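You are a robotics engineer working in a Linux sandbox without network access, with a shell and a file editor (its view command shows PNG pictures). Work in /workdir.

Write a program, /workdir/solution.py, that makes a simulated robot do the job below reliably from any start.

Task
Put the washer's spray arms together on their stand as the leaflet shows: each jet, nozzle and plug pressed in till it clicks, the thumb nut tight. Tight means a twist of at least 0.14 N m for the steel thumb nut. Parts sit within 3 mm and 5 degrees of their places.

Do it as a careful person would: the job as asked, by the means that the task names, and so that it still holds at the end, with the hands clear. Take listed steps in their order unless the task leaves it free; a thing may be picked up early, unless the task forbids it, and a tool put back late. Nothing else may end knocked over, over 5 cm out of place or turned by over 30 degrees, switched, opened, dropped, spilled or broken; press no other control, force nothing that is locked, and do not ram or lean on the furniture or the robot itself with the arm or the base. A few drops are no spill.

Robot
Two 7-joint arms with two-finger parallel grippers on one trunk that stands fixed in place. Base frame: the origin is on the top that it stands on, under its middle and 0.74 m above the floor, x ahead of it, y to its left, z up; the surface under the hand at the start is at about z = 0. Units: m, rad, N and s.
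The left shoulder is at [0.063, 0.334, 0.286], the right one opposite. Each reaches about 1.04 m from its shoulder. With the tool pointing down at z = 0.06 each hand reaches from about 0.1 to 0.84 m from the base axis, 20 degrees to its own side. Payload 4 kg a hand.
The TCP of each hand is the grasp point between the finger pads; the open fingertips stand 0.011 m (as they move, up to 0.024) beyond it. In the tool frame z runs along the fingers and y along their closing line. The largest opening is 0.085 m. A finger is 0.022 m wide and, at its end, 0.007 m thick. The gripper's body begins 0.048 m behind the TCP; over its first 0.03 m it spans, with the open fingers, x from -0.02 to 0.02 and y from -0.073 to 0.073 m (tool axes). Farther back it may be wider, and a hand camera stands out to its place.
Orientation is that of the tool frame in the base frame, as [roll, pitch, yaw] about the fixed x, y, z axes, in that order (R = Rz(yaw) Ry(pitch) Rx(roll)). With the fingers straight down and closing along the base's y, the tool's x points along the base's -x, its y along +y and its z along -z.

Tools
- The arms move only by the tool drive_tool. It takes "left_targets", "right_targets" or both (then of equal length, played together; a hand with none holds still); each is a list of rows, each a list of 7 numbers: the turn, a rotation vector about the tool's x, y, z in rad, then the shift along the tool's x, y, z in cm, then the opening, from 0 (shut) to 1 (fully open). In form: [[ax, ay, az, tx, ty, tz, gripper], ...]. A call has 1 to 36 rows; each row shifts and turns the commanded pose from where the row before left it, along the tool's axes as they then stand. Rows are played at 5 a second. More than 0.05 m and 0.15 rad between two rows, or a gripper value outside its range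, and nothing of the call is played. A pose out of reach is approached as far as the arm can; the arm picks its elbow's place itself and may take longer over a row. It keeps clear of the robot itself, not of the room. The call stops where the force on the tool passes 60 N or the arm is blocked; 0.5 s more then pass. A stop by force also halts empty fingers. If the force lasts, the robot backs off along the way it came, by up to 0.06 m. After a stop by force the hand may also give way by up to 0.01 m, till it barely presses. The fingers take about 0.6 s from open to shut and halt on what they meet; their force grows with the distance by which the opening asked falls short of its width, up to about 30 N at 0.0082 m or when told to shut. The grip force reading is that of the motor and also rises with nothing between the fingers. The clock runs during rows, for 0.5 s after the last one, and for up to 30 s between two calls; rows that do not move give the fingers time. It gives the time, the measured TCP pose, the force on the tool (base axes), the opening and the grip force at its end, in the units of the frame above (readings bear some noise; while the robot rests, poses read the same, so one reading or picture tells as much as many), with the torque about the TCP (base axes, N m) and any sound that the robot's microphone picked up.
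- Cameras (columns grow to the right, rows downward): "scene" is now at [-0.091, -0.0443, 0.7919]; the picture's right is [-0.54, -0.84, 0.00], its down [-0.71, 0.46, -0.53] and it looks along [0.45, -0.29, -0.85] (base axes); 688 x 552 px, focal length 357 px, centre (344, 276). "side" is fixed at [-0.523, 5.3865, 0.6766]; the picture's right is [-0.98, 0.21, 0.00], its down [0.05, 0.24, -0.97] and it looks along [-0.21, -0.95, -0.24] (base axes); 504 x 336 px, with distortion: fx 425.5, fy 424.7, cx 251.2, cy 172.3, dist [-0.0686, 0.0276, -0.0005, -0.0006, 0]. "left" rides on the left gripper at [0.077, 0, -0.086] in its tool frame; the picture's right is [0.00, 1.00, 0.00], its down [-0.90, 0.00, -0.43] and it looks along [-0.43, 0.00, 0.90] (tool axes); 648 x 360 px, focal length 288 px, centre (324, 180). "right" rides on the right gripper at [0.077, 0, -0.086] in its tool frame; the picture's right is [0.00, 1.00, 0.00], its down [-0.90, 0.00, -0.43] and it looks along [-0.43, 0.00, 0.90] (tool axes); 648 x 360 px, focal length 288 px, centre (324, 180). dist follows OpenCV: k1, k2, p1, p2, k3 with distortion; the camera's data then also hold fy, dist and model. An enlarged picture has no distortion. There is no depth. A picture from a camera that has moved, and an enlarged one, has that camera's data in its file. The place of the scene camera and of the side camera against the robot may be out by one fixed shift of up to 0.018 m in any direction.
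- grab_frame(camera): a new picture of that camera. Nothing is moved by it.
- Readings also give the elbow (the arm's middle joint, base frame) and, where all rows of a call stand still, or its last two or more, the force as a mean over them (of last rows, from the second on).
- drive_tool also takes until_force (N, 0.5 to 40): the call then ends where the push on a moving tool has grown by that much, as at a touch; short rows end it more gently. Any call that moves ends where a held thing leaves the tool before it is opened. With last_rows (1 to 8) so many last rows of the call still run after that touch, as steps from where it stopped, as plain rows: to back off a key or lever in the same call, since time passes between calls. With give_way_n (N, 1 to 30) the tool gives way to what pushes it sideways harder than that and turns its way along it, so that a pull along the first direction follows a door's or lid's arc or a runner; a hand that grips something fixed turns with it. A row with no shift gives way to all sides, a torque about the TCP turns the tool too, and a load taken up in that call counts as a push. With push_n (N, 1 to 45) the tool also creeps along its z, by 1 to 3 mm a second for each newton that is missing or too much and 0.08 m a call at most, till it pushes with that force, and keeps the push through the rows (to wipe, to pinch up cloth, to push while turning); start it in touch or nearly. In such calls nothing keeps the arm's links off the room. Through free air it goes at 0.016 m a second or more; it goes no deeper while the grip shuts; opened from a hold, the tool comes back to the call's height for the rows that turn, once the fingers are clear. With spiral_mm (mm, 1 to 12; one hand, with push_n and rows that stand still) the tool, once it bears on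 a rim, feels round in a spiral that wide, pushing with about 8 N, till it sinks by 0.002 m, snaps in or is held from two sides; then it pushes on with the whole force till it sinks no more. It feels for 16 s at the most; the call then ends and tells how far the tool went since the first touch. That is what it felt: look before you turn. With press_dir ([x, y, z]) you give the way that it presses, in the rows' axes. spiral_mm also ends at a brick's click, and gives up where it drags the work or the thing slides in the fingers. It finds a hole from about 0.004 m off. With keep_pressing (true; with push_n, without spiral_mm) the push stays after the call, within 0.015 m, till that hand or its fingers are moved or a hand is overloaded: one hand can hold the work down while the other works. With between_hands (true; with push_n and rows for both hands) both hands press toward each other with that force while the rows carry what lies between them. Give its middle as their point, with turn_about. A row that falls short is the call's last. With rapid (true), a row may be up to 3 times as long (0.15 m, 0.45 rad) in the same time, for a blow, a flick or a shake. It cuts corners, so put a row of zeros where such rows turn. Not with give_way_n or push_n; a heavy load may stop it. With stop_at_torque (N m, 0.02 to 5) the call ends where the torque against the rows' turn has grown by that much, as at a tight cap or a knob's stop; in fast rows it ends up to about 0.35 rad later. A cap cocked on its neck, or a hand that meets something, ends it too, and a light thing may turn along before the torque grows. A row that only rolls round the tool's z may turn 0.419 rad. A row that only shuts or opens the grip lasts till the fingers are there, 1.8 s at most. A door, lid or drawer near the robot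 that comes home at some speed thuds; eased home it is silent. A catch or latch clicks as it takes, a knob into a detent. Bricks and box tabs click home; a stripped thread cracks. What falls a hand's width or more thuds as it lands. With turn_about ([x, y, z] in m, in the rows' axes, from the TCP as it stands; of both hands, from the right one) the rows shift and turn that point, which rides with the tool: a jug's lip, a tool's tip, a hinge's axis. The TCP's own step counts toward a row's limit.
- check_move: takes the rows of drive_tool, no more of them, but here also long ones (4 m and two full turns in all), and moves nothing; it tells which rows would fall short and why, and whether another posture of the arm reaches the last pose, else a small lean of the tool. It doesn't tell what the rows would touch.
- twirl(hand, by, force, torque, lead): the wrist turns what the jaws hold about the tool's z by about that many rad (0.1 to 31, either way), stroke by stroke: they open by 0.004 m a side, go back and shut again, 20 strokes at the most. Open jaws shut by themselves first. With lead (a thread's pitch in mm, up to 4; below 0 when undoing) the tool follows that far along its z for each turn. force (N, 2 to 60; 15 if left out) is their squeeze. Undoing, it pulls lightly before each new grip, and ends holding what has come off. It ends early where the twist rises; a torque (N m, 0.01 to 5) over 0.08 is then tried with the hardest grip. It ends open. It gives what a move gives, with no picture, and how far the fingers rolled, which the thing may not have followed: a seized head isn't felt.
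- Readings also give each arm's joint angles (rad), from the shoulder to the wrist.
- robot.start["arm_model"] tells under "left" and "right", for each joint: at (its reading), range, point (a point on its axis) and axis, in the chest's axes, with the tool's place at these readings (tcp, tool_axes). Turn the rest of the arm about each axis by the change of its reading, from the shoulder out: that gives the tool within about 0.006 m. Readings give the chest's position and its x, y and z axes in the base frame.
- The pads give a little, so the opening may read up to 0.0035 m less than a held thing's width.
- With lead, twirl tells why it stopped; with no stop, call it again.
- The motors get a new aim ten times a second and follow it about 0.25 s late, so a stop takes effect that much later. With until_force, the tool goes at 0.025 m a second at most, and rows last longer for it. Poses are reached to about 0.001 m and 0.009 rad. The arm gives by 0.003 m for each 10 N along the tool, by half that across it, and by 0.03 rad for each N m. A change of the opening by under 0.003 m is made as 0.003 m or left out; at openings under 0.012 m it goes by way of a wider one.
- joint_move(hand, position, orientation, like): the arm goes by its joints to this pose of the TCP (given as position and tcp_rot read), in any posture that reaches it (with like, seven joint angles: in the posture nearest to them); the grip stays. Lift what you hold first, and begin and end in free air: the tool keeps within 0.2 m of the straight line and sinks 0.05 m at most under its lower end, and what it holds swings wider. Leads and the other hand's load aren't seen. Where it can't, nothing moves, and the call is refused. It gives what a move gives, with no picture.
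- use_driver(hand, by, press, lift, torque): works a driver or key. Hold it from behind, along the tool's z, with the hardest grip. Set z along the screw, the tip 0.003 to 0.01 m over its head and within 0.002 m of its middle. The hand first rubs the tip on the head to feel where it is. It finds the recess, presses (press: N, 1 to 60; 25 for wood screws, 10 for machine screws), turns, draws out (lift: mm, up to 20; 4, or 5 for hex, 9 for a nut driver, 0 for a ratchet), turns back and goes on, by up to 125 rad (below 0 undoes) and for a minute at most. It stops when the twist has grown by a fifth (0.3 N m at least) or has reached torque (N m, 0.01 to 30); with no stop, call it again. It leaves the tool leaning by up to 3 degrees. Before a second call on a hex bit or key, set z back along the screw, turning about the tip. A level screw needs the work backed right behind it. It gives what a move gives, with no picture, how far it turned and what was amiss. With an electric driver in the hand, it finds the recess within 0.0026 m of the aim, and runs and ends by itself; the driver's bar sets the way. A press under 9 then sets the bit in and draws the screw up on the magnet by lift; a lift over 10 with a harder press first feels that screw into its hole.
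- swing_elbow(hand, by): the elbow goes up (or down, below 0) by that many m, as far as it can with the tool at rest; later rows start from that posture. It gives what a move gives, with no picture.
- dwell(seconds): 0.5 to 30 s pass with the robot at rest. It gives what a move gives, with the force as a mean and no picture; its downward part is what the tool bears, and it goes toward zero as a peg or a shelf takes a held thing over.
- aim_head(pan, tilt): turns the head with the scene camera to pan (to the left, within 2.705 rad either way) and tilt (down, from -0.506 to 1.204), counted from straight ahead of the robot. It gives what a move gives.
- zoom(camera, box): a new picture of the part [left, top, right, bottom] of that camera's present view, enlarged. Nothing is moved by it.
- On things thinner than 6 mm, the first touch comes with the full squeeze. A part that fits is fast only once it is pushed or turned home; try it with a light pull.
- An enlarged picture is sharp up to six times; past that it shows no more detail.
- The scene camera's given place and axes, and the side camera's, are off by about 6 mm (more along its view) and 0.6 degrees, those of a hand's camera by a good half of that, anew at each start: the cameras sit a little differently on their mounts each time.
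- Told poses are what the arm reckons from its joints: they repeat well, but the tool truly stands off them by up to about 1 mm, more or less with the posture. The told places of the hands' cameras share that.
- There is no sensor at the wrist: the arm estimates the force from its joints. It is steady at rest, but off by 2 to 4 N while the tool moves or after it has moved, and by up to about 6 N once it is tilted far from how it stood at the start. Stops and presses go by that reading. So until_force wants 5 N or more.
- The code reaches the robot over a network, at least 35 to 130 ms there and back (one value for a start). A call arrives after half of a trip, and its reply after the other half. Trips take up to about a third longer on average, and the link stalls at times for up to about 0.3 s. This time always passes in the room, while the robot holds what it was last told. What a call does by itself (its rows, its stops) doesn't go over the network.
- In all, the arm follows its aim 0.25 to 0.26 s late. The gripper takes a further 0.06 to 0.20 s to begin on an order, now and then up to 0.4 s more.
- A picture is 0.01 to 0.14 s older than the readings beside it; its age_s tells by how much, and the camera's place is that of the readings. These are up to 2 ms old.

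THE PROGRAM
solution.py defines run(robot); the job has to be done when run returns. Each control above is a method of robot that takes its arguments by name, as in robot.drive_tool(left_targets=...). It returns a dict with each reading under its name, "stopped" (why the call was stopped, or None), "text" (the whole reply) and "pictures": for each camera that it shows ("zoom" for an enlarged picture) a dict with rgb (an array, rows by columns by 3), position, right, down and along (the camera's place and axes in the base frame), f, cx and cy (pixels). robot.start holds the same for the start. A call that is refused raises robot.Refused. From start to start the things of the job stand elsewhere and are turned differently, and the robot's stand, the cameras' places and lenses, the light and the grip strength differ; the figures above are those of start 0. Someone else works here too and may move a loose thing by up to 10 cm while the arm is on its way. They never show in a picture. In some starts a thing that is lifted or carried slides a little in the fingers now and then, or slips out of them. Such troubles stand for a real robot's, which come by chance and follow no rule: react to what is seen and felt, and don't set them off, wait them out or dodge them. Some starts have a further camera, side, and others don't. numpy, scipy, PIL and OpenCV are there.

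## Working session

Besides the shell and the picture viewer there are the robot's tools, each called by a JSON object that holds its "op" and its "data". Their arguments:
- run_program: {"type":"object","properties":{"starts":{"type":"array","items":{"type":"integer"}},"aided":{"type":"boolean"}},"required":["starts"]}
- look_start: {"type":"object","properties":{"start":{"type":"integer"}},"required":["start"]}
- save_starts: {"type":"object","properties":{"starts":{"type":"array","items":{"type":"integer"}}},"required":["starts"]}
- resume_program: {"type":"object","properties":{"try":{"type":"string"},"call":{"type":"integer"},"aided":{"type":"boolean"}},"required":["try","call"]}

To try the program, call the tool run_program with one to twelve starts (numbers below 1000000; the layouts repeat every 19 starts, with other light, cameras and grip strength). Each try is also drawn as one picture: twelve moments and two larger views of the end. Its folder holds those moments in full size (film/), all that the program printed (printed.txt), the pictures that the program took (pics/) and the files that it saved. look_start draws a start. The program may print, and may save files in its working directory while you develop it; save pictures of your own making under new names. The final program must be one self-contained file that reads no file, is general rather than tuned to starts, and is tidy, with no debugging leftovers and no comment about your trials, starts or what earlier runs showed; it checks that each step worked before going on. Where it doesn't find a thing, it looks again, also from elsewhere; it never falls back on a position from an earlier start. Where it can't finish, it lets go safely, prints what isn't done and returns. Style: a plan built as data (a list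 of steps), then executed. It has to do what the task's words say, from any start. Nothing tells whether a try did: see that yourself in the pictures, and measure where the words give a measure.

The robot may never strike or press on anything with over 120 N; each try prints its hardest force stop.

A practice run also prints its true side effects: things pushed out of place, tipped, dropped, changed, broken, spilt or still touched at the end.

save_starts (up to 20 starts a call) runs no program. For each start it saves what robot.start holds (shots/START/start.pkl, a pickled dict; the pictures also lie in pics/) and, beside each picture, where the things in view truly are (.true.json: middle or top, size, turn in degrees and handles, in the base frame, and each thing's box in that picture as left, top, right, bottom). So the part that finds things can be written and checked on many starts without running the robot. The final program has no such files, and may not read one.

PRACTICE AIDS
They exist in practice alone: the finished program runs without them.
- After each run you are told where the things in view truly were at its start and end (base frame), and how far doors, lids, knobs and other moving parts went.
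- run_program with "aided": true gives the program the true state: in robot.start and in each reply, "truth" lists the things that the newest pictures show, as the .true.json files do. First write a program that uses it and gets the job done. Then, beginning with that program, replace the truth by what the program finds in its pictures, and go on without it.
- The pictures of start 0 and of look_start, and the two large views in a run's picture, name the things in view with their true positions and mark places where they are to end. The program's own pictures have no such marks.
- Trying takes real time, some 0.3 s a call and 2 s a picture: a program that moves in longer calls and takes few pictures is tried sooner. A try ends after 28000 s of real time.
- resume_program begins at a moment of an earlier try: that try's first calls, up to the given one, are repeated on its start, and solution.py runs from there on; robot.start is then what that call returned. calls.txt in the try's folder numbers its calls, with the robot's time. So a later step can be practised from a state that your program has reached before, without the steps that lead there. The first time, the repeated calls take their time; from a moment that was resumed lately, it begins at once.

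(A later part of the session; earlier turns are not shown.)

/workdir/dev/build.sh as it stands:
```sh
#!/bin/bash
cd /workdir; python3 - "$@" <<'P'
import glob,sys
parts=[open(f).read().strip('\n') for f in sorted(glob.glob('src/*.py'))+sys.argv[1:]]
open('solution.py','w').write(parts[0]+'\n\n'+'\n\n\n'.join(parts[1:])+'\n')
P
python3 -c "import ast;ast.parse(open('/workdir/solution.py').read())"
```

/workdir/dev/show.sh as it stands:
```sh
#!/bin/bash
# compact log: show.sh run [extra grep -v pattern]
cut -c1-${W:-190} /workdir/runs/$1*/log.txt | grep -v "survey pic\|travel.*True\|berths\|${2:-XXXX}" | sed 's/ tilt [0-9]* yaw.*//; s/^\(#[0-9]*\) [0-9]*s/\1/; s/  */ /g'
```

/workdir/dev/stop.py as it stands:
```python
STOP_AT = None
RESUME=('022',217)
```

```bash
cd /workdir && cat src/72_planner.py src/74_gauges.py src/70_scout.py
```

```text
# ---------------------------------------------------------------- choosing arms, grasps and poses

HOVER_GAP = 0.008

# The tool goes straight from `hover` to `pose` with the fingers at `opening`; from the hover its camera sees `watch`.
Move = namedtuple("Move", "cost arm pose hover opening watch thing grasp", defaults=((), None, None))


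def seat_hover(seat):
    """How high over its seat a part is held to be lined up."""
    return seat.kind.stem + HOVER_GAP if seat.kind.form == "peg" else SPINDLE_TOP + 0.02 - seat.pose.p[2]


def held_by(move):
    """The thing that a move takes, in the tool's frame; a sleeve's upper end is the one toward the hand."""
    kind, pose = move.thing.kind, move.pose.inverse() * move.grasp.lie
    is_upside_down = kind is SLEEVE and pose.R[2, 2] > 0
    return Thing(kind, pose * Pose((0.0, 0.0, kind.height), about_y(math.pi)) if is_upside_down else pose)


class Planner:
    """Ranks the moves that are possible on the bench as it is known now, with the other arm at home."""

    def __init__(self, bench, arms, shunned, extra=()):
        self.bench, self.shunned, self.extra = bench, shunned, list(extra)
        self.arms, self.feet = [arm for arm in arms if arm.is_calibrated], [arm.foot for arm in arms]
        self.obstacles = {arm: arm.obstacles(extra, arm.other.home) for arm in arms}
        self.seat_costs = {}

    def journey(self, arm, pose):
        distance, angle = arm.pose.apart(pose)
        return 0.6 * min(distance, 0.3) + 0.25 * min(angle, 0.6) + 0.05 * angle + 0.4 * (not arm.other.is_parked)

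    def strain(self, move):
        """What a move costs by its nearness to things and to the joints' ends; None if it cannot be made."""
        arm, (for_hand, for_links) = move.arm, self.obstacles[move.arm]
        ease = arm.ease(move.pose, for_links)
        if ease < 0.06 or hand_gap(move.pose, move.opening, for_hand) < 0.0003:
            return None
        ease, gap = min(ease, arm.ease(move.hover, for_links)), 0.005
        if ease < 0.06 or len(move.watch) and for_hand.hide(move.hover.out(arm.mount.p), move.watch).any():
            return None
        lifted = move.pose.shifted(0.005 * unit(move.hover.p - move.pose.p))
        for pose in [lifted] + straight(lifted, move.hover, 0.012):
            gap = min(gap, hand_gap(pose, move.opening, for_hand))
            if gap < 0.0003:
                return None
        failures = sum(one.arm is arm and one.pose.is_near(move.pose, 0.02, 0.1) for one in self.shunned)
        return 3 * max(0.0, 0.4 - ease) + 200 * (0.005 - gap) + 1.5 * failures if failures < 3 else None

    def ranked(self, moves, strain=None):
        """The possible ones of the moves, the cheapest first; each is examined only when it may be next."""
        waiting = []
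        for number, move in enumerate(sorted(moves, key=lambda move: move.cost)):
            while waiting and waiting[0][0] <= move.cost:
                yield heapq.heappop(waiting)[-1]
            extra = (strain or self.strain)(move)
            if extra is not None:
                heapq.heappush(waiting, (move.cost + extra, number, move._replace(cost=move.cost + extra)))
        yield from (entry[-1] for entry in sorted(waiting))

    def best(self, moves, strain=None):
        return next(self.ranked(moves, strain), None)

    # fitting

    def seatings(self, arm, held, width, seat, from_here=True):
        """Moves that bring a held part to its seat."""
        kind, tool = seat.kind, held.pose.inverse()
        if held.axis[2] > (-0.98 if kind is NUT else -0.5):
            return
        turns = (0.0, math.pi) if kind.form == "bar" else YAWS - yaw_and_lean(tool)[0] - seat.pose.yaw
        watch = seat.pose.out([0.004 * heading(a) + 0.0015 * UP for a in YAWS[::6]]) if kind.form == "peg" else ()
        for angle in turns:
            goal = seat.pose * flat_pose(0, 0, angle)
            pose, short = placing(held, width, goal.raised(0.25 * kind.stem), seat.pose.p[2])
            if short < (0.75 * kind.stem - 0.003 if kind.form == "peg" else 0.004):
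                hover = (goal * tool).raised(seat_hover(seat))
                yield Move(self.journey(arm, hover) if from_here else 0.0, arm, pose, hover, width + 0.007, watch)

    def seat_cost(self, move, seat):
        """What it costs to fit a part that was taken by this move; None if that cannot be done."""
        key = move.arm, move.grasp.style
        if key not in self.seat_costs:
            best = self.best(self.seatings(move.arm, held_by(move), move.grasp.width, seat, from_here=False))
            self.seat_costs[key] = best and best.cost
        return self.seat_costs[key]

    def presses(self, peg):
        """Moves that set the shut fingers on the head of a peg that stands in its hole."""
        top = peg.pose.out((0.0, 0.0, peg.kind.height))
        for arm, yaw, lean in itertools.product(self.arms, YAWS, (0.0, 0.35, -0.35, 0.7, -0.7)):
            axes = tool_axes(yaw, lean)
            tip = (-np.sign(lean) * (PAD_HALF_WIDTH - 0.001), 0.0, fingertip(0.0))
            pose = Pose(top + 0.002 * UP - axes @ tip, axes)
            hover = pose.raised(0.024)
            yield Move(self.journey(arm, hover) + 1.5 * abs(lean), arm, pose, hover, 0.0, [top + 0.002 * UP])

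    def viewings(self, seat):
        """Moves from which a camera shows a seat on the spindle."""
        for arm, yaw, lean in itertools.product(self.arms, YAWS, (-0.2, -0.4)):
            pose = Pose(seat.pose.p, tool_axes(yaw, lean)).at_height(SPINDLE_TOP + 0.04)
            watch = [seat.middle + (seat.kind.radius + 0.003) * heading(yaw)]
            yield Move(self.journey(arm, pose), arm, pose, pose, arm.opening, watch)

    # taking and laying down

    def picks(self, thing, to_fit, from_here=True):
        """Moves that take a thing: any, or those after which it can be fitted."""
        watch = [(*thing.middle[:2], thing.points[:, 2].max() + 0.001)]
        rise = 0.09 if thing.kind.form == "bar" else 0.035
        for grasp in grasps(thing, self.bench.level_under(thing)):
            if grasp.style is None and to_fit:
                continue
            hovers = [(0.0, grasp.pose.raised(rise))]
            if grasp.pose.R[2, 2] > -0.95:
                hovers.append((0.3, grasp.pose.shifted(-(rise + 0.01) * grasp.pose.R[:, 2])))
            for arm, (slanted, hover), (narrow, gap) in itertools.product(self.arms, hovers, ((0.0, 0.012), (0.3, 0.007))):
                cost = grasp.cost + slanted + narrow + (self.journey(arm, hover) if from_here else 0.0)
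                yield Move(cost, arm, grasp.pose, hover, grasp.width + gap, watch, thing, grasp)

    def direct_pick(self, things, seat, from_here=True):
        """The best move that takes one of the things in such a way that it can be fitted at once."""
        def strain(move):
            costs = [self.seat_cost(move, seat)]
            costs += [self.strain(move)] if costs[0] is not None else []
            return None if None in costs else sum(costs)

        return self.best([move for thing in things for move in self.picks(thing, True, from_here)], strain)

    def berths(self, seat, origin):
        """Free places on the table, each with the cost of going by it, where a part lies well to be fitted."""
        bench, kind, goal = self.bench, seat.kind, seat.pose.p
        solids = Solids(bench.solids() + self.extra + self.feet)
        spots = bench.stand.out(Chart(WORK_AREA[0] + 0.1, WORK_AREA[1] - 0.1, 0.04).points(0.0).reshape(-1, 3))
        spots = spots[solids.distances(spots).min(0) > 0.045]
        detours = np.linalg.norm(spots - origin, axis=1) + 1.3 * np.linalg.norm(spots - goal, axis=1)
        found = []
        for index in np.argsort(detours):
            for angle in YAWS[::2] if kind.form != "washer" else (0.0,):
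                lying = resting(kind, spots[index], heading(angle), 0.0)
                thing = Thing(kind, lying if kind.form == "peg" else flat_pose(*spots[index, :2], angle))
                if solids.clearance(thing.points) > 0.025 and bench.holds(thing.points, 0.05).all():
                    pick = self.direct_pick([thing], seat, from_here=False)
                    found += [(pick.cost + 2 * detours[index], thing)] if pick else []
            if len(found) > (25 if kind.form == "washer" else 90):
                break
        return found

    def shut_in(self, kind):
        """The loose parts of a kind that lie too close to the extra solids to be taken with ease."""
        near = [thing for thing in self.bench.of_kind(kind) if Solids(self.extra).clearance(thing.points, 0, 0.1) < 0.1]
        picks = [self.best(self.picks(thing, False, from_here=False)) for thing in near]
        return [thing for thing, pick in zip(near, picks) if pick is None or pick.cost > 0.8]

    def layings(self, arm, held, width, berths, start, drop=0.012):
        """Moves that lay a held part down at one of the berths, letting go no more than `drop` over it."""
        for cost, berth in berths:
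            if held.kind.form == "washer":
                goals = [berth.pose * flat_pose(0, 0, angle) for angle in YAWS[::3]]
            else:
                goals = [rolled(held, berth.pose) if berth.is_lying else berth.pose]
            for goal in goals:
                pose, short = placing(held, width, goal.raised(0.0003), 0.0)
                if short < drop:
                    yield Move(cost + 0.15 * start.apart(pose)[1] + 600 * short, arm, pose, pose.raised(0.03),
                               width + 0.01, (), Thing(held.kind, goal))

    def shifting_pick(self, things, berths):
        """The best move that takes one of the things in such a way that it can be laid down at a berth."""
        for move in itertools.islice(self.ranked(move for thing in things for move in self.picks(thing, False)), 40):
            if self.best(self.layings(move.arm, held_by(move), move.grasp.width, berths, move.pose, 0.003)):
                return move
        return None
# ---------------------------------------------------------------- measuring at the stand

TOPPLED = 0.72


def measure_hold(arm, view):
    """How the held part truly lies between the fingers."""
    held = arm.held
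    own = view.seen_from(arm.pose, Solids(finger_solids(arm.width) + palm_solids(arm.width)))
    pads = Pose((0.0, 0.0, fingertip(arm.width) - 0.008))
    pitches = np.linspace(-0.09, 0.09, 7) if held.kind.form == "bar" else np.linspace(-0.4, 0.4, 9)
    poses = [pads * Pose(R=about_y(pitch)) * pads.inverse() * held.pose for pitch in pitches]
    starts = [held.pose] + scan(held.kind.shape, poses, [own], (0.006, 0.0, 0.006), 0.0008, count=3)
    twists = freedom((0.0012, 0.0004, 0.0012), (0.01, 0.1, 0.01))
    return best_fit(held.kind.shape, starts, [own], twists, prior=held.pose, size_doubt=0.04 if held.kind.form == "peg" else 0.01)


def measure_seat(bench, view, seat):
    """Where a view shows a seat: by the arm that has the hole, or by the stand and what sits on its spindle."""
    if seat.kind.form == "peg":
        last = max(number for number, thing in enumerate(bench.fitted) if thing.kind.form == "bar")
        marks = bench.fitted[last:]
        twists = freedom((0.001, 0.001, 0.0007), (0.003, 0.003, 0.01))
    else:
        marks = [thing for thing in bench.fitted if thing.kind.form == "washer"][-1:]
        twists = freedom((0.0015, 0.0015, 0.0007), (0.002, 0.002, 0.005))
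    frame = Pose(seat.pose.p)
    shapes = [thing.kind.shape.at(frame.inverse() * thing.pose) for thing in marks]
    others = solids_of(thing for thing in bench.fitted + bench.loose if thing not in marks)
    if seat.kind.form == "peg":
        others += moved(STAND.solids, bench.stand)
    else:
        shapes.append(STAND.at(frame.inverse() * bench.stand))
    shape, screen = sum(shapes[1:], shapes[0]), Solids(others)
    starts = [frame] + scan(shape, [frame], [view], (0.004, 0.004, 0.0), 0.0008, screen, count=2)
    result = best_fit(shape, starts, [view], twists, screen, prior=frame)
    return result._replace(pose=result.pose * frame.inverse() * seat.pose)


def measure_seated(bench, view, seat, most):
    """A part on its spindle or in its hole, no more than `most` over its seat; the seat; and the height between."""
    covered = copy.copy(view)
    covered.screen = Solids(view.screen.members + seat.solids() + moved(seat.solids(), Pose(most * UP / 2)))
    shown = measure_seat(bench, covered, seat).pose
    screen = Solids(moved(STAND.solids, bench.stand) + solids_of(bench.fitted + bench.loose))
    starts = scan(seat.kind.shape, [shown.raised(most / 2)], [view], (0, 0, most / 2 + 0.001), 0.0006, screen, count=3)
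    result = best_fit(seat.kind.shape, starts, [view], freedom((0.0004, 0.0004, 0.002), (0.03, 0.03, 0.01)), screen)
    ends = [(side * seat.kind.half_length * (seat.kind.form == "bar"), 0.0, 0.0) for side in (1, -1)]
    return result, shown, float(shown.into(result.pose.out(ends))[:, 2].max())


def measure_toppled(view, seat):
    """A peg that has keeled over in the mouth of its hole."""
    lift = seat.kind.radius * math.sin(TOPPLED)
    leaning = Pose((0.001 + lift * math.tan(TOPPLED), 0.0, lift), about_y(TOPPLED))
    starts = scan(seat.kind.shape, [seat.pose * flat_pose(0, 0, yaw) * leaning for yaw in YAWS], [view],
                  (0.003, 0.003, 0.0), 0.0008, count=4)
    return best_fit(seat.kind.shape, starts, [view], freedom((0.001, 0.001, 0.0005), (0.1, 0.1, 0.1)))
# ---------------------------------------------------------------- looking round

SURVEY_BOXES = ((0, 0, 396, 220), (252, 0, 648, 220))


class Scout:
    """Takes the hands' cameras over the bench, and notes what they show."""

    def __init__(self, bench, arms):
        self.bench, self.arms = bench, arms
        self.kinds = KINDS

    def outlooks(self, arms, points, height, twist):
        """Poses in which a camera looks down from a height, each with its arm and the points that it would show."""
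        pitch = height / 3.6
        targets = np.unique(np.round(points[:, :2] / pitch), axis=0) * pitch
        fixed = self.bench.furniture() + [arm.foot for arm in self.arms]
        for arm in arms:
            for_hand, for_links = arm.obstacles(other_at=arm.other.home)
            for target, yaw in itertools.product(targets, twist + np.arange(8) * math.pi / 4):
                axes = tool_axes(yaw, 0.27)
                pose = Pose((*(target - 0.06 * height * heading(yaw)[:2]), height) - axes @ CAMERA_MOUNT.p, axes)
                if arm.ease(pose, for_links) > 0.3 and hand_gap(pose, arm.opening, for_hand) > 0.02:
                    eye, (u, v) = pose.out(CAMERA_MOUNT.p), arm.frame_pixels(pose, points).T
                    shown = (np.abs(u - FRAME[0] / 2) < 260) & (v > 22) & (v < 198)
                    if shown.any():
                        shown[shown] = ~Solids(fixed + arm.link_solids(pose)).hide(eye, points[shown], 0.012)
                        yield arm, pose, shown

    def views_of(self, points, height, twist=0.0, least=0.008, arms=None):
        """Go from outlook to outlook, the most telling first, till the points are seen; yields the views of each."""
        outlooks, unseen = list(self.outlooks(arms or self.arms, points, height, twist)), np.ones(len(points), bool)

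        def worth(outlook):
            arm, pose, shown = outlook
            distance, angle = arm.pose.apart(pose)
            return np.sum(shown & unseen) / (1 + 0.4 * distance + 0.08 * angle + 0.3 * (not arm.other.is_parked))

        while outlooks:
            outlooks.sort(key=worth)
            arm, pose, shown = outlooks.pop()
            if np.sum(shown & unseen) <= least * len(points):
                return
            arm.take_turn()
            if not arm.travel(pose):
                outlooks = [o for o in outlooks if o[0] is not arm or not o[1].is_near(pose, 0.15, 0.4)]
                continue
            if not arm.is_calibrated and not arm.held:
                arm.calibrate()
            if arm.is_calibrated:
                unseen &= ~shown
                yield [arm.look(box) for box in SURVEY_BOXES]

    def area(self, low=WORK_AREA[0], high=WORK_AREA[1], cell=0.04):
        """Points spread over a part of the work place, but for those under the furniture."""
        points = self.bench.stand.out(Chart(np.add(low, cell / 2), high, cell).points(0.01).reshape(-1, 3))
        solids = Solids(self.bench.furniture() + [arm.foot for arm in self.arms])
        return points[(solids.distances(points).min(0) > 0) & self.bench.holds(points)]

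    def place_stand(self):
        """Measure the stand with a hand's camera. Tells whether that worked."""
        bench = self.bench
        for twist in (0.0, 0.4):
            for views in self.views_of(self.area(-PLATE_HALF, PLATE_HALF), 0.43, twist):
                starts = scan(STAND, [bench.stand], views, (0.036, 0.036, 0), 0.003, count=3)
                stand = best_fit(STAND, starts, views, freedom((0.01, 0.01, 0.0002), (0.0003, 0.0003, 0.03)))
                if stand.support > 0.3 and stand.seen > 0.6:
                    bench.stand = flat_pose(*stand.pose.p[:2], stand.pose.yaw)
                    return True
        return False

    def take_in(self, views, focus=None):
        for view in views:
            Survey(view, self.bench).take_in(self.kinds, focus)

    def survey(self, wanted):
        """Look over the work place; its rim only if parts are still missing."""
        for low, high in ((WORK_AREA[0] + 0.09, WORK_AREA[1] - 0.11), WORK_AREA):
            for views in self.views_of(self.area(low, high), 0.45, least=0.025):
                self.take_in(views)
            if all(len(self.bench.of_kind(kind)) >= wanted.count(kind) for kind in wanted):
                return

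    def calibrate(self):
        """See to it that the camera of each arm is calibrated, over the bench."""
        for arm in self.arms:
            if not arm.is_calibrated:
                self.take_in(next(self.views_of(self.area(), 0.36, arms=[arm]), []))

    def search(self, kind, count=1, near=None):
        """Look round a place, or else everywhere, from other sides and closer by, till so many loose parts of a kind
        are known."""
        rounds = [(self.area(), 0.42, 0.4), (self.area(cell=0.03), 0.28, 0.0), (self.area(cell=0.03), 0.33, 0.4)]
        if near is not None:
            middle = self.bench.stand.into(near)[:2]
            rounds = [(self.area(middle - 0.14, middle + 0.14, 0.02), 0.36, 0.0)]
        for points, height, twist in rounds:
            for views in self.views_of(points, height, twist):
                self.take_in(views)
                if len(self.bench.of_kind(kind)) >= count:
                    return
```

```bash
cd /workdir && dev/build.sh dev/hooks.py dev/stop.py && wc -l solution.py && cat src/62_grasps.py src/50_parts.py src/52_bench.py
```

```text
2467 solution.py
# ---------------------------------------------------------------- ways of holding a part

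YAWS = np.arange(24) * math.pi / 12
FINGER_GAP = 0.0012

# `lie` is the part's pose once the fingers have closed and drawn it straight. A grasp's style is the same for all
# that hold a part alike; it is None if the part cannot be fitted that way.
Grasp = namedtuple("Grasp", "cost pose width lie style", defaults=(None,))


def pinch(point, floor, yaw, lean, width, by_front=False):
    """The tool's pose with the pads' lowest corner at the height `floor`, and their middle (or their front edge)
    level with a point."""
    height, slope = point[2] - floor, max(math.tan(abs(lean)), 1e-6)
    back, front = -height * slope, min(height / slope, 2 * PAD_HALF_WIDTH / math.cos(lean) - height * slope)
    side, axes = math.copysign(1, lean), tool_axes(yaw, lean)
    corner = point - height * UP - side * (front if by_front else (back + front) / 2) * heading(yaw)
    return Pose(corner - axes @ (-side * PAD_HALF_WIDTH, 0.0, fingertip(width)), axes)


def bar_grasps(thing, level):
    kind, width = thing.kind, 2 * thing.kind.radius
    for yaw, offset, lean in itertools.product((thing.pose.yaw, thing.pose.yaw + math.pi),
                                               (0.0, 0.01, -0.01, 0.02, -0.02, 0.03, -0.03, 0.05, -0.05, 0.08, -0.08),
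                                               (0.0, 0.2, -0.2, 0.4, -0.4, 0.6)):
        if abs(offset) < 0.04 or kind is RINSE_ARM:
            point = (*thing.pose.p[:2], level + 0.65 * kind.height) + offset * heading(yaw)
            cost = (45 if kind is WASH_ARM else 20) * abs(offset) + 1.2 * abs(lean)
            yield Grasp(cost, pinch(point, level + 0.002, yaw, lean, width), width, thing.pose, (offset, lean))


def upright_grasps(thing, level):
    kind, width = thing.kind, 2 * thing.kind.radius
    floor = level + max(0.0015, kind.height - 0.012)
    point = np.array([*thing.middle[:2], (floor + 2 * (level + kind.height)) / 3])
    for yaw, lean in itertools.product(YAWS, (0.0, 0.25, -0.25, 0.5, -0.5, 0.65, -0.68, 0.8, 1.0)):
        can_fit = kind.form == "washer" and (kind is not NUT or lean == 0)
        yield Grasp(abs(lean), pinch(point, floor, yaw, lean, width), width, thing.pose, (lean,) if can_fit else None)


def lying_grasps(thing, level):
    """Grasps across the barrel, also a little askew, from end to end, and those that leave a stem standing out."""
    kind, width, floor = thing.kind, 2 * thing.kind.radius, level + FINGER_GAP
    stemward = math.atan2(-thing.axis[1], -thing.axis[0])

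    def on_axis(z):
        return np.array([*thing.pose.out((0.0, 0.0, z))[:2], level + kind.radius])

    centre = Pose(on_axis(kind.barrel / 2))
    for side, skew, lean in itertools.product((0.0, math.pi), (0.0, 0.2, -0.2, 0.38, -0.38),
                                              (0.0, 0.3, -0.3, 0.55, -0.55, -0.68, 0.8, 1.0)):
        lie = centre * flat_pose(0, 0, skew) * centre.inverse() * thing.pose
        yield Grasp(0.8 * abs(lean) + 3 * abs(skew), pinch(centre.p, floor, stemward + side + skew, lean, width), width, lie)
    if abs(thing.axis[2]) > 0.2:
        return
    length = kind.height + kind.stem
    for side, lean in itertools.product((math.pi / 2, -math.pi / 2), (0.0, 0.3, -0.3, 0.6, -0.6, 0.8, 1.0)):
        pose = pinch(on_axis(kind.height - length / 2), floor, stemward + side, lean, length)
        yield Grasp(0.7 + 0.8 * abs(lean), pose, length, thing.pose)
    for cost, lean in ((0.0, 0.9), (0.25, 1.02), (0.5, 0.78)) if kind.form == "peg" else ():
        overhang = (2 * PAD_HALF_WIDTH * math.sin(lean) + FINGER_GAP - kind.radius) / math.tan(lean)
        front = on_axis(float(np.clip(overhang + 0.0065 - kind.stem, 0.0042, 0.0056)))
        yield Grasp(cost, pinch(front, floor, stemward, lean, width, by_front=True), width, thing.pose, (lean,))


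def grasps(thing, level):
    if thing.kind.form == "bar":
        return bar_grasps(thing, level)
    return lying_grasps(thing, level) if thing.is_lying else upright_grasps(thing, level)


def finger_foot(pose, width):
    """The height of the pads' lowest corner."""
    return min(pose.out((x, y, fingertip(width)))[2] for x in (-PAD_HALF_WIDTH, PAD_HALF_WIDTH)
               for y in (-width / 2, width / 2))


def placing(held, width, goal, level):
    """The tool's pose that brings a held part to a goal, or as close over it as keeps the fingers above a level;
    and by how much that falls short."""
    pose = goal * held.pose.inverse()
    short = max(0.0, level + 0.0009 - finger_foot(pose, width))
    return pose.raised(short), short


def rolled(held, pose):
    """A lying part's pose, rolled about its axis so that the fingers that hold it point down as far as they can."""
    fingers, down = held.pose.R[2], -pose.R[2]
    return pose * flat_pose(0, 0, math.atan2(down[1], down[0]) - math.atan2(fingers[1], fingers[0]))
# ---------------------------------------------------------------- the stand and the parts (sizes in mm)

PLATE_TOP, FLANGE_TOP, SPINDLE_TOP = 0.006, 0.024, 0.1175
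SADDLE_HALF = 0.00565
PLATE_HALF = np.array([0.104, 0.134])
SADDLES = ((106.0, 24.8, 33.7, 43.6, 0.0), (82.8, 18.7, 79.4, 88.8, math.pi / 2))


def box(low, high):
    return block(Pose(), np.array(low) / 1000, np.array(high) / 1000)


def saddle(distance, half_width, seat, top, yaw):
    """A fork that holds a spray arm, across the y axis and then turned by `yaw`."""
    ear = [(half_width, top - 2), (half_width - 2, top), (half_width - 3.7, top), (half_width - 5.7, top - 2),
           (half_width - 5.7, seat)]
    shape = prism([(-half_width, 6), (half_width, 6), *ear, *[(-x, y) for x, y in ear[::-1]]], -5.65, 5.65, 0.003)
    shape.solids = [box((-half_width, 6, -5.65), (half_width, seat, 5.65))] + [
        box((side * half_width, seat, -5.65), (side * (half_width - 5.7), top, 5.65)) for side in (1, -1)]
    return shape.at(flat_pose(0, 0, yaw) * Pose((0.0, distance / 1000, 0.0), turn((math.pi / 2, 0.0, 0.0))))


def stand_shape():
    shape = prism(rounded(208, 267.5, 1, 1), 0, 6, 0.005)
    shape.solids = [box((-104, -134, 0), (104, 134, 6))]
    shape += lathe([(24, 6), (24, 10), (20, 10), (20, 24), (7, 24), (7, 102), (4, 106), (4, 116.5), (3, 117.5),
                    (0, 117.5)], 0.002)
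    for *sizes, yaw in SADDLES:
        shape += saddle(*sizes, yaw) + saddle(*sizes, yaw + math.pi)
    return shape


def leaflet_shape():
    """The leaflet's outline and frame lines, from the middle of its foot; it leans back toward x."""
    shape = Shape()
    for (y0, z0), (y1, z1) in (
            *[((-210, z), (210, z)) for z in (0, 297)], *[((y, 0), (y, 297)) for y in (-210, 210)],
            *[((-202, z), (202, z)) for z in (93, 181)], ((0, 8), (0, 265)),
            *[((y, 93), (y, 265)) for y in (-101, 101)]):
        shape += line((0, y0, z0), (0, y1, z1), 0.008)
    shape.solids = [box((0, -210, -6), (30, 210, 297))]
    shape = shape.at(Pose((0.0, 0.0, 0.006), about_y(math.radians(30.3))))
    shape.solids += [box((60, -210, 0), (193, 210, 100)), box((110, -210, 100), (193, 210, 190))]
    return shape


def pad_shape(opening):
    """The edges of the finger pads that the hand's own camera sees."""
    inner, tip = 500 * opening + 3.6 * opening, 1000 * fingertip(opening)
    base, shape = tip - 37.5, Shape()
    for side in (1, -1):
        for (x0, y0, z0), (x1, y1, z1) in (
                ((11, 6.65, base + 1), (11, 6.65, tip - 8)), ((11, 1.55, base + 1), (11, 1.55, tip - 5)),
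                ((11, 2, base), (11, 6, base)), ((9.4, 1, tip - 1), (9.4, 6, tip - 1)),
                ((-11, 0, base + 3), (-11, 0, tip - 7)), ((-6, 0, tip), (6, 0, tip)),
                ((10, 1.55, base), (-10, 1.55, base))):
            shape += line((x0, side * (inner + y0), z0), (x1, side * (inner + y1), z1), 0.0007)
    return shape


class Kind:
    """A sort of part. Its form is a washer or a bar, with the origin under its middle, or a peg, with the origin
    in its shoulder, the head up and the stem down."""

    def __init__(self, name, form, colour, shape, radius, height, **sizes):
        self.name, self.form, self.colour, self.shape = name, form, colour, shape
        self.radius, self.height = radius / 1000, height / 1000
        self.stem = sizes.get("stem", 0.0) / 1000
        self.half_length = sizes.get("half_length", radius) / 1000
        self.barrel = sizes.get("barrel", height) / 1000
        self.holes = [side * x / 1000 for x in sizes.get("holes", ()) for side in (1, -1)]
        self.points = np.vstack([surface(solid, 0.008) for solid in shape.solids])


def washer(name, colour, radius, height, hole, outer_chamfer, inner_chamfer):
    shape = lathe([(hole, 0), (radius - outer_chamfer, 0), (radius, outer_chamfer), (radius, height - outer_chamfer),
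                   (radius - outer_chamfer, height), (hole + inner_chamfer, height), (hole, height - inner_chamfer),
                   (hole, 0)], 0.0015)
    shape.solids = [drum(Pose(), radius / 1000, 0.0, (height - inner_chamfer) / 1000)]
    return Kind(name, "washer", colour, shape, radius, height)


def bar(name, colour, length, width, height, corner, holes, hole_radius, hub):
    shape = prism(rounded(length, width, corner), 0, height, 0.004) + hub
    shape.solids.append(box((1 - length / 2, -width / 2, 0), (length / 2 - 1, width / 2, height)))
    for x in holes:
        shape += bore(x, 0, height, hole_radius) + bore(-x, 0, height, hole_radius)
    return Kind(name, "bar", colour, shape, width / 2, height, half_length=length / 2, holes=holes)


def peg(name, colour, radius, barrel, crown, height, stem_radius, stem):
    shape = lathe([(0, -stem), (stem_radius - 1.3, -stem), (stem_radius, 1.9 - stem), (stem_radius, 0), (radius, 0),
                   (radius, barrel), (crown, height), (0, height)], 0.0007)
    return Kind(name, "peg", colour, shape, radius, height, stem=stem, barrel=barrel)


STAND, LEAFLET = stand_shape(), leaflet_shape()
RING = washer("bearing ring", "green", 18, 10, 7.5, 0.7, 1.1)
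SLEEVE = washer("spacer sleeve", "black", 12.9, 22, 7.5, 0.5, 1.0)
BUSH = washer("brass bush", "yellow", 13.95, 8, 7.5, 0.5, 1.0)
NUT = washer("thumb nut", "steel", 14.7, 15, 4.25, 0.7, 0.6)
WASH_ARM = bar("wash arm", "steel", 340, 35.9, 18, 12, (154, 122, 90, 55), 4.65, lathe(
    [(16.3, 18), (16.3, 23.4), (15.7, 24), (8.7, 24), (7.7, 23), (7.7, 20)], 0.002))
RINSE_ARM = bar("rinse arm", "grey", 250, 24, 16, 8, (106, 58), 3.7, bore(0, 0, 16, 7.3))
PLUG = peg("black end plug", "black", 8.8, 12.5, 7.3, 14.05, 4.4, 10)
ORANGE_JET = peg("orange jet", "orange", 8.42, 11.1, 5.4, 15.1, 4.4, 10)
BLUE_JET = peg("blue jet", "blue", 8.42, 11.1, 5.4, 15.1, 4.4, 10)
NOZZLE = peg("red nozzle", "red", 6.88, 10.5, 4.0, 13.95, 3.4, 9)
KINDS = (WASH_ARM, RINSE_ARM, RING, SLEEVE, BUSH, NUT, PLUG, ORANGE_JET, BLUE_JET, NOZZLE)


class Thing:
    """A part at a pose, and how well the pictures bore that out."""

    def __init__(self, kind, pose, merit=1.0):
        self.kind, self.pose, self.merit = kind, pose, merit

    @property
    def middle(self):
        return self.pose.out((0.0, 0.0, self.kind.height / 2))

    @property
    def axis(self):
        return self.pose.R[:, 2]

    @property
    def points(self):
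        return self.pose.out(self.kind.points)

    @property
    def foot(self):
        return self.points[:, 2].min()

    @property
    def is_lying(self):
        return abs(self.axis[2]) < 0.9

    def solids(self, margin=0.0):
        return moved(self.kind.shape.solids, self.pose, margin)

    def sinks_into(self, solids):
        return Solids(solids).clearance(np.vstack([self.points, self.middle])) < -0.003

    def overlaps(self, other):
        return self.sinks_into(other.solids()) or other.sinks_into(self.solids())


def solids_of(things, margin=0.0):
    return [solid for thing in things for solid in thing.solids(margin)]


def resting(kind, middle, axis, level):
    """The pose of a part that rests at a level with its middle over a point; its axis is level, up or down."""
    height = kind.radius if abs(axis[2]) < 0.7 else kind.height / 2
    return axis_pose(np.array([middle[0], middle[1], level + height]) - np.array(axis) * kind.height / 2, axis)
# ---------------------------------------------------------------- what is known of the bench

WORK_AREA = np.array([(-0.45, -0.62), (0.4, 0.64)])
BOARD_TOP = 0.014


class Bench:
    """The stand; the leaflet and the work place, given in the stand's frame; and the parts, loose or fitted."""

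    def __init__(self, stand, leaflet):
        self.stand, self.leaflet = stand, leaflet
        self.boards, self.loose, self.fitted = [], [], []
        self.chart = Chart(stand.p[:2] + WORK_AREA[0], stand.p[:2] + WORK_AREA[1], 0.003)
        self.wood = np.zeros(self.chart.shape, bool)

    def holds(self, points, border=0.0):
        local = self.stand.into(points)[..., :2]
        return np.all((local > WORK_AREA[0] + border) & (local < WORK_AREA[1] - border), axis=-1)

    def furniture(self):
        """The walls, the next work place, the robot's mast and the leaflet."""
        stand = self.stand
        solids = [block(stand, (0.41, -1.0, 0.0), (0.6, 2.0, 1.5), 0.015),
                  block(stand, (-1.0, -0.8, 0.0), (0.6, -0.635, 1.5), 0.015),
                  block(stand, (0.1, 0.68, 0.0), (0.41, 1.6, 0.27), 0.015),
                  block(stand, (-0.45, 0.68, 0.0), (0.1, 1.6, 0.06), 0.015),
                  drum(Pose(), 0.062, 0.0, 0.1, 0.008),
                  block(Pose(), (-0.12, -0.045, 0.1), (0.045, 0.045, 0.9), 0.015)]
        return solids + moved(LEAFLET.solids, stand * self.leaflet, 0.009)

    def solids(self):
        plate, *uprights = moved(STAND.solids, self.stand)
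        return (self.furniture() + self.boards + [plate] + moved(uprights, Pose(), 0.001)
                + solids_of(self.loose, 0.001) + solids_of(self.fitted))

    def shelves(self):
        """The level faces that a part may lie on, as boxes, the highest first."""
        boxes = moved(STAND.solids[:1], self.stand) + self.boards
        boxes += [thing.solids()[-1] for thing in self.loose + self.fitted if thing.kind.form == "bar"]
        return sorted(boxes, key=lambda shelf: -shelf.pose.p[2] - shelf.half[2])

    def levels_along(self, view, pixel, height):
        """Each level on which a thing may rest that shows at a pixel with a point `height` over its foot,
        with that point."""
        found = []
        for shelf in self.shelves():
            level = shelf.pose.p[2] + shelf.half[2]
            point = view.on_plane(pixel, level + height)
            if level + height < view.eye.p[2] and np.all(np.abs(shelf.pose.into(point)[:2]) < shelf.half[:2]):
                found.append((level, point))
                if level < 0.03:
                    return found
        return found + [(0.0, view.on_plane(pixel, height))]

    def level_under(self, thing):
        for shelf in self.shelves():
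            level = shelf.pose.p[2] + shelf.half[2]
            if level < thing.middle[2] and np.all(np.abs(shelf.pose.into(thing.middle)[:2]) < shelf.half[:2]):
                return level
        return 0.0

    def note_boards(self, view, is_wood, is_clear):
        """Add a view's wooden pixels to the chart, and box in each wooden patch."""
        points = np.concatenate([self.chart.points(0.002), self.chart.points(BOARD_TOP)])
        seen, wood = (np.minimum(*np.split(view.sample(np.float32(mask), view.pixels(points), cv2.BORDER_CONSTANT), 2))
                      for mask in (is_clear, is_wood))
        is_steep = unit(view.eye.p - self.chart.points(0.0))[..., 2] > 0.65
        self.wood = np.where(is_steep & (seen > 0.99), wood > 0.3, self.wood)
        patches = ndimage.binary_opening(ndimage.binary_closing(self.wood), iterations=2)
        labels, count = ndimage.label(patches)
        self.boards = []
        for label in range(1, count + 1):
            cells = np.argwhere(labels == label)
            if len(cells) * self.chart.cell ** 2 > 0.0015:
                (x, y), sides, angle = cv2.minAreaRect(self.chart.place(cells, 0.0)[:, :2].astype(np.float32))
                half = np.array(sides) / 2 + self.chart.cell / 2
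                frame = flat_pose(x, y, math.radians(angle))
                self.boards.append(block(frame, (*-half, 0.0), (*half, BOARD_TOP), 0.001))

    def note(self, thing):
        """Take in a sighting: of things that claim the same room, a bar stays, or else the better seen one."""
        def rank(one):
            return one.kind.form == "bar", one.merit

        rivals = [known for known in self.loose
                  if known.kind is thing.kind and thing.kind.form == "bar" or known.overlaps(thing)]
        if all(rank(thing) > rank(rival) for rival in rivals):
            self.loose = [known for known in self.loose if known not in rivals] + [thing]

    def of_kind(self, kind):
        return [thing for thing in self.loose if thing.kind is kind]
```

{"op": "resume_program", "data": {"try": "022_start0", "call": 217, "aided": true}}

```text
start 0: the program ran to its end; ended at 4184 s after 1671 calls; force stops 0; side effects: none; picture: runs/034_start0/film.png
truly, at the start (base frame, m): bearing ring middle [0.367, 0.009, 0.005], turned -168.0 degrees; wide wash arm middle [0.34, -0.239, 0.012], turned 12.0 degrees; spacer sleeve middle [0.504, -0.488, 0.011], turned 62.0 degrees; narrow rinse arm middle [0.13, -0.498, 0.008], turned 141.0 degrees; brass bush middle [0.397, -0.88, 0.004], turned -20.0 degrees; steel thumb nut middle [0.605, -0.815, 0.008], turned 159.0 degrees; red rinse nozzle middle [0.3, -0.622, 0.007], turned -102.0 degrees; red rinse nozzle middle [0.419, -0.417, 0.013], turned 101.0 degrees; red rinse nozzle middle [0.364, -0.627, 0.007], turned -66.0 degrees; red rinse nozzle middle [0.202, -0.824, 0.007], turned 100.0 degrees; blue wash jet middle [0.469, -0.112, 0.009], turned -151.0 degrees; blue wash jet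 middle [0.355, -0.381, 0.015], turned -18.0 degrees; blue wash jet middle [0.511, 0.023, 0.009], turned -102.0 degrees; blue wash jet middle [0.517, -0.112, 0.009], turned -55.0 degrees; orange wash jet middle [0.158, -0.127, 0.009], turned -36.0 degrees; orange wash jet middle [0.202, -0.346, 0.009], turned 114.0 degrees
truly, at the end (base frame, m): wide wash arm middle [0.374, -0.449, 0.046], turned -90.0 degrees; spacer sleeve middle [0.374, -0.45, 0.069], turned 61.0 degrees; narrow rinse arm middle [0.375, -0.45, 0.088], turned -90.0 degrees; steel thumb nut middle [0.605, -0.815, 0.008], turned 159.0 degrees; red rinse nozzle middle [0.48, -0.451, 0.099], turned -153.0 degrees; red rinse nozzle middle [0.433, -0.451, 0.099], turned 79.0 degrees; red rinse nozzle middle [0.316, -0.45, 0.099], turned 65.0 degrees; red rinse nozzle middle [0.281, -0.443, 0.103], turned 120.0 degrees; blue wash jet middle [0.375, -0.359, 0.055], turned 102.0 degrees; blue wash jet middle [0.375, -0.394, 0.055], turned -49.0 degrees; blue wash jet middle [0.374, -0.539, 0.055], turned -32.0 degrees; blue wash jet middle [0.374, -0.504, 0.055], turned -62.0 degrees; orange wash jet middle [0.375, -0.327, 0.054], turned 10.0 degrees; orange wash jet middle [0.374, -0.571, 0.055], turned 106.0 degrees; black end plug middle [0.375, -0.295, 0.054], turned 61.0 degrees; black end plug middle [0.374, -0.603, 0.054], turned -104.0 degrees
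#269 the blue jet does not go in
#642 the right arm was stopped: stopped (right hand): the held thing left the tool; the commanded pose is now the measured one
#643 the rinse arm has slipped from the fingers
#787 the right arm was stopped: stopped (right hand): the held thing left the tool; the commanded pose is now the measured one
#788 the red nozzle has slipped from the fingers
#905 the red nozzle does not show in its place
#908 the red nozzle does not show in its place
#917 the red nozzle does not show in its place
#1075 no red nozzle is to be seen
#1239 no red nozzle is to be seen
#1397 no red nozzle is to be seen
#1561 no red nozzle is to be seen
#1719 no red nozzle is to be seen
#1883 no red nozzle is to be seen
```

```bash
cd /workdir && W=260 dev/show.sh 034 "seat pic\|hold pic\|feel short\|REFUSED\|laid down" | awk -F'[# ]' '$2>330 && $2<935'
```

```text
#332 gripped blue jet None cost 0.00 w 16.7
#351 gripped blue jet (0.9,) cost 0.01 w 16.7
#368 bear right 0.9:0 1.8:0 1.9:0 2.8:2 3.5:3 4.5:5 5.7:7 6.3:10 6.9:12
#368 lowered height 4.6
#375 seated pic 14 sup 0.89 seen 0.80 size 0.3 height 5.1 tilt 0.6 true [-1.1 0.7 4.5]
#386 >> drive_tool {} ['heard: snap']
#386 bear right 1.2:0 2.2:1 3.4:0 4.5:0 5.1:0 5.1:2 5.2:4 5.2:8 5.5:12 8.7:8
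#386 felt -0.5
#387 STEP orange jet [ 0. 122. 52.] real 317 cpu 36
#399 gripped orange jet None cost 0.24 w 16.7
#416 gripped orange jet (0.9,) cost 0.00 w 16.7
#435 bear left 1.1:0 2.3:0 2.9:0 3.4:0 3.7:1 4.3:2 5.5:4 6.6:5 7.0:7 7.6:9 8.3:12
#435 lowered height 4.2
#441 seated pic 18 sup 0.92 seen 0.87 size -1.0 height 4.4 tilt 1.4 true [-0.2 0.7 4.5]
#451 >> drive_tool {} ['heard: snap']
#451 bear left 1.2:0 1.2:0 2.4:1 2.5:2 2.5:6 2.6:8 2.5:10(0.5,-1.0) 2.9:13(0.2,-1.8) 6.9:12
#451 felt 0.7
#452 STEP orange jet [ -0. -122. 52.] real 451 cpu 45
#461 gripped orange jet None cost 0.95 w 24.9
#481 gripped orange jet (0.9,) cost 1.00 w 16.7
#498 bear right 1.0:0 2.1:0 2.7:2 3.7:4 4.0:4 5.2:6 6.2:10 6.4:10 7.7:14
#498 lowered height 3.8
#505 seated pic 22 sup 0.86 seen 1.00 size -0.3 height 3.9 tilt 2.5 true [-1.1 0.7 4.5]
#515 >> drive_tool {} ['heard: snap']
#515 bear right 0.9:1 1.8:0 3.2:0 3.6:1(1.1,-0.6) 3.6:2(0.9,-0.6) 3.6:6 4.0:9(-0.0,-1.2) 4.1:11(-0.2,-1.2) 6.7:9
#515 felt 0.0
#516 STEP black end plug [ -0. 154. 52.] real 564 cpu 59
#527 gripped black end plug (0.9,) cost 0.31 w 18.0
#543 bear right 1.1:0 1.9:0 2.2:1 3.1:3 3.6:4 5.2:5 5.7:8 6.5:11 7.1:13
#543 lowered height 4.4
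#549 seated pic 25 sup 0.81 seen 0.88 size -0.8 height 4.6 tilt 0.7 true [-0.3 0.7 4. ]
#559 >> drive_tool {} ['heard: snap']
#559 bear right 1.1:0 2.0:1 3.0:1 3.1:4 3.1:6 3.4:11 3.8:13 4.3:16 7.9:12
#559 felt -0.3
#560 STEP black end plug [ 0. -154. 52.] real 663 cpu 63
#571 gripped black end plug (0.78,) cost 1.49 w 18.0
#589 bear right 1.2:0 2.0:1 2.3:2 3.2:4 4.1:5 5.6:6 6.1:9 7.8:10 8.8:10 9.2:12
#589 lowered height 3.8
#596 seated pic 28 sup 0.88 seen 0.76 size -1.0 height 4.9 tilt 0.8 true [-1.1 0.7 5. ]
#609 >> drive_tool {} ['heard: snap']
#609 bear right 0.9:0 2.0:0 3.3:1 4.1:1 4.0:1 4.1:5 4.1:7 4.2:11 5.0:11 6.2:10 7.2:14 10.3:10
#609 felt -2.6
#610 STEP spacer sleeve [ 0. 0. 58.] real 779 cpu 67
#620 gripped spacer sleeve (-0.5,) cost 0.61 w 25.3
#628 lowered height 0.3
#631 seated pic 31 sup 0.77 seen 0.87 size -0.3 height -0.8 tilt 0.2 true [-1.2 -0.3 0. ]
#631 STEP rinse arm [ 0. 0. 80.] real 821 cpu 71
#641 gripped rinse arm (0.0, -0.4) cost 1.43 w 24.0
#642 >> joint_move {'hand': 'right', 'position': [0.23612544664354504, -0.5714941298983657, 0.3007837979282365], 'like': [-0.9389564092685603, 0.0023887258416093182, 0.0, 1.882641158793811, -0.0, 1.2565627689543728, -0.215], 'orientation': [3.14159265358
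#642 !! the right arm was stopped: stopped (right hand): the held thing left the tool; the commanded pose is now the measured one
#643 !! the rinse arm has slipped from the fingers
#656 gripped rinse arm (0.0, -0.4) cost 1.23 w 24.0
#664 lowered height 0.7
#667 seated pic 37 sup 0.66 seen 0.70 size 0.5 height 0.8 tilt 0.9 true [-2.2 -0.3 0. ]
#667 STEP red nozzle [58. -0. 96.] real 897 cpu 88
#678 gripped red nozzle (0.9,) cost 0.00 w 14.1
#695 bear right 1.2:1 2.2:0 2.8:1 3.2:2 4.2:4 4.7:6 5.9:8 6.8:11 7.3:13
#695 lowered height 3.2
#702 seated pic 40 sup 0.89 seen 0.88 size -0.9 height 5.2 tilt 1.3 true [-1.2 0.8 4.5]
#713 >> drive_tool {} ['heard: snap']
#713 bear right 0.9:0 1.9:0 3.0:0 4.2:0 4.2:0 4.2:3 4.2:5 4.4:8 4.6:10 8.3:7
#713 felt 0.1
#714 STEP red nozzle [-58. 0. 96.] real 944 cpu 91
#725 gripped red nozzle (0.9,) cost 0.00 w 13.6
#740 bear right 0.6:0 1.2:1 1.7:1 2.6:4 3.0:5 3.5:8 4.7:9 5.7:12
#740 lowered height 4.8
#747 seated pic 43 sup 0.88 seen 0.92 size -1.1 height 4.6 tilt 0.1 true [-1.2 0.7 4.5]
#757 >> drive_tool {} ['heard: snap']
#757 bear right 0.7:0 1.9:0 2.9:0 3.2:0 3.1:1 3.2:4 3.3:8 3.6:10 6.7:7(-1.4,0.5)
#757 felt 0.8
#758 STEP red nozzle [106. 0. 96.] real 995 cpu 94
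#768 gripped red nozzle None cost 0.00 w 14.1
#785 gripped red nozzle (0.9,) cost 0.00 w 13.6
#787 >> joint_move {'hand': 'right', 'position': [0.48953044242428273, -0.4333517582414045, 0.3557028906970151], 'like': [0.11802272302405373, 0.5475067787735477, 0.0, 1.1737335499337191, 0.5391795768074448, 1.8231653493936872, 0.9579050198558249], 'orie
#787 !! the right arm was stopped: stopped (right hand): the held thing left the tool; the commanded pose is now the measured one
#788 !! the red nozzle has slipped from the fingers
#801 gripped red nozzle None cost 0.24 w 14.1
#820 gripped red nozzle (0.9,) cost 0.81 w 13.6
#837 bear right 1.2:1 1.8:1 2.3:2 3.2:3 4.6:5 4.9:7 6.3:9 6.8:12
#837 lowered height 3.7
#844 seated pic 51 sup 0.91 seen 0.85 size -0.6 height 5.6 tilt 3.4 true [-2.2 -0.2 5.5]
#857 >> drive_tool {} ['heard: snap']
#857 bear right 1.2:0 2.3:0 3.4:0 4.4:0 4.5:0 5.0:2(1.1,-0.1) 6.0:3(1.2,-0.0) 6.2:7(3.1,-0.1) 6.4:9(4.1,-0.4) 7.4:11(1.9,-0.7) 11.1:7(2.7,0.1) 12.7:8(4.0,-0.4)
#857 felt -3.5
#858 STEP red nozzle [-106. -0. 96.] real 1148 cpu 121
#867 gripped red nozzle None cost 1.38 w 22.9
#885 gripped red nozzle (0.9,) cost 0.00 w 13.6
#899 bear right 0.5:1 0.9:3 2.8:2 3.2:5 5.4:3 5.8:6 6.0:12(-0.9,0.5)
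#899 lowered height 4.5
#905 seated pic 55 sup 0.17 seen 0.88 size 0.2 height 4.6 tilt 1.4 true [11.8 6.7 4.5]
#905 !! the red nozzle does not show in its place
#908 seated pic 56 sup 0.14 seen 0.85 size -1.0 height 1.2 tilt 1.0 true [11.8 6.7 4.5]
#908 !! the red nozzle does not show in its place
#911 seated pic 57 sup 0.18 seen 0.97 size 0.2 height 1.6 tilt 2.5 true [11.8 6.7 4.5]
#917 !! the red nozzle does not show in its place
```

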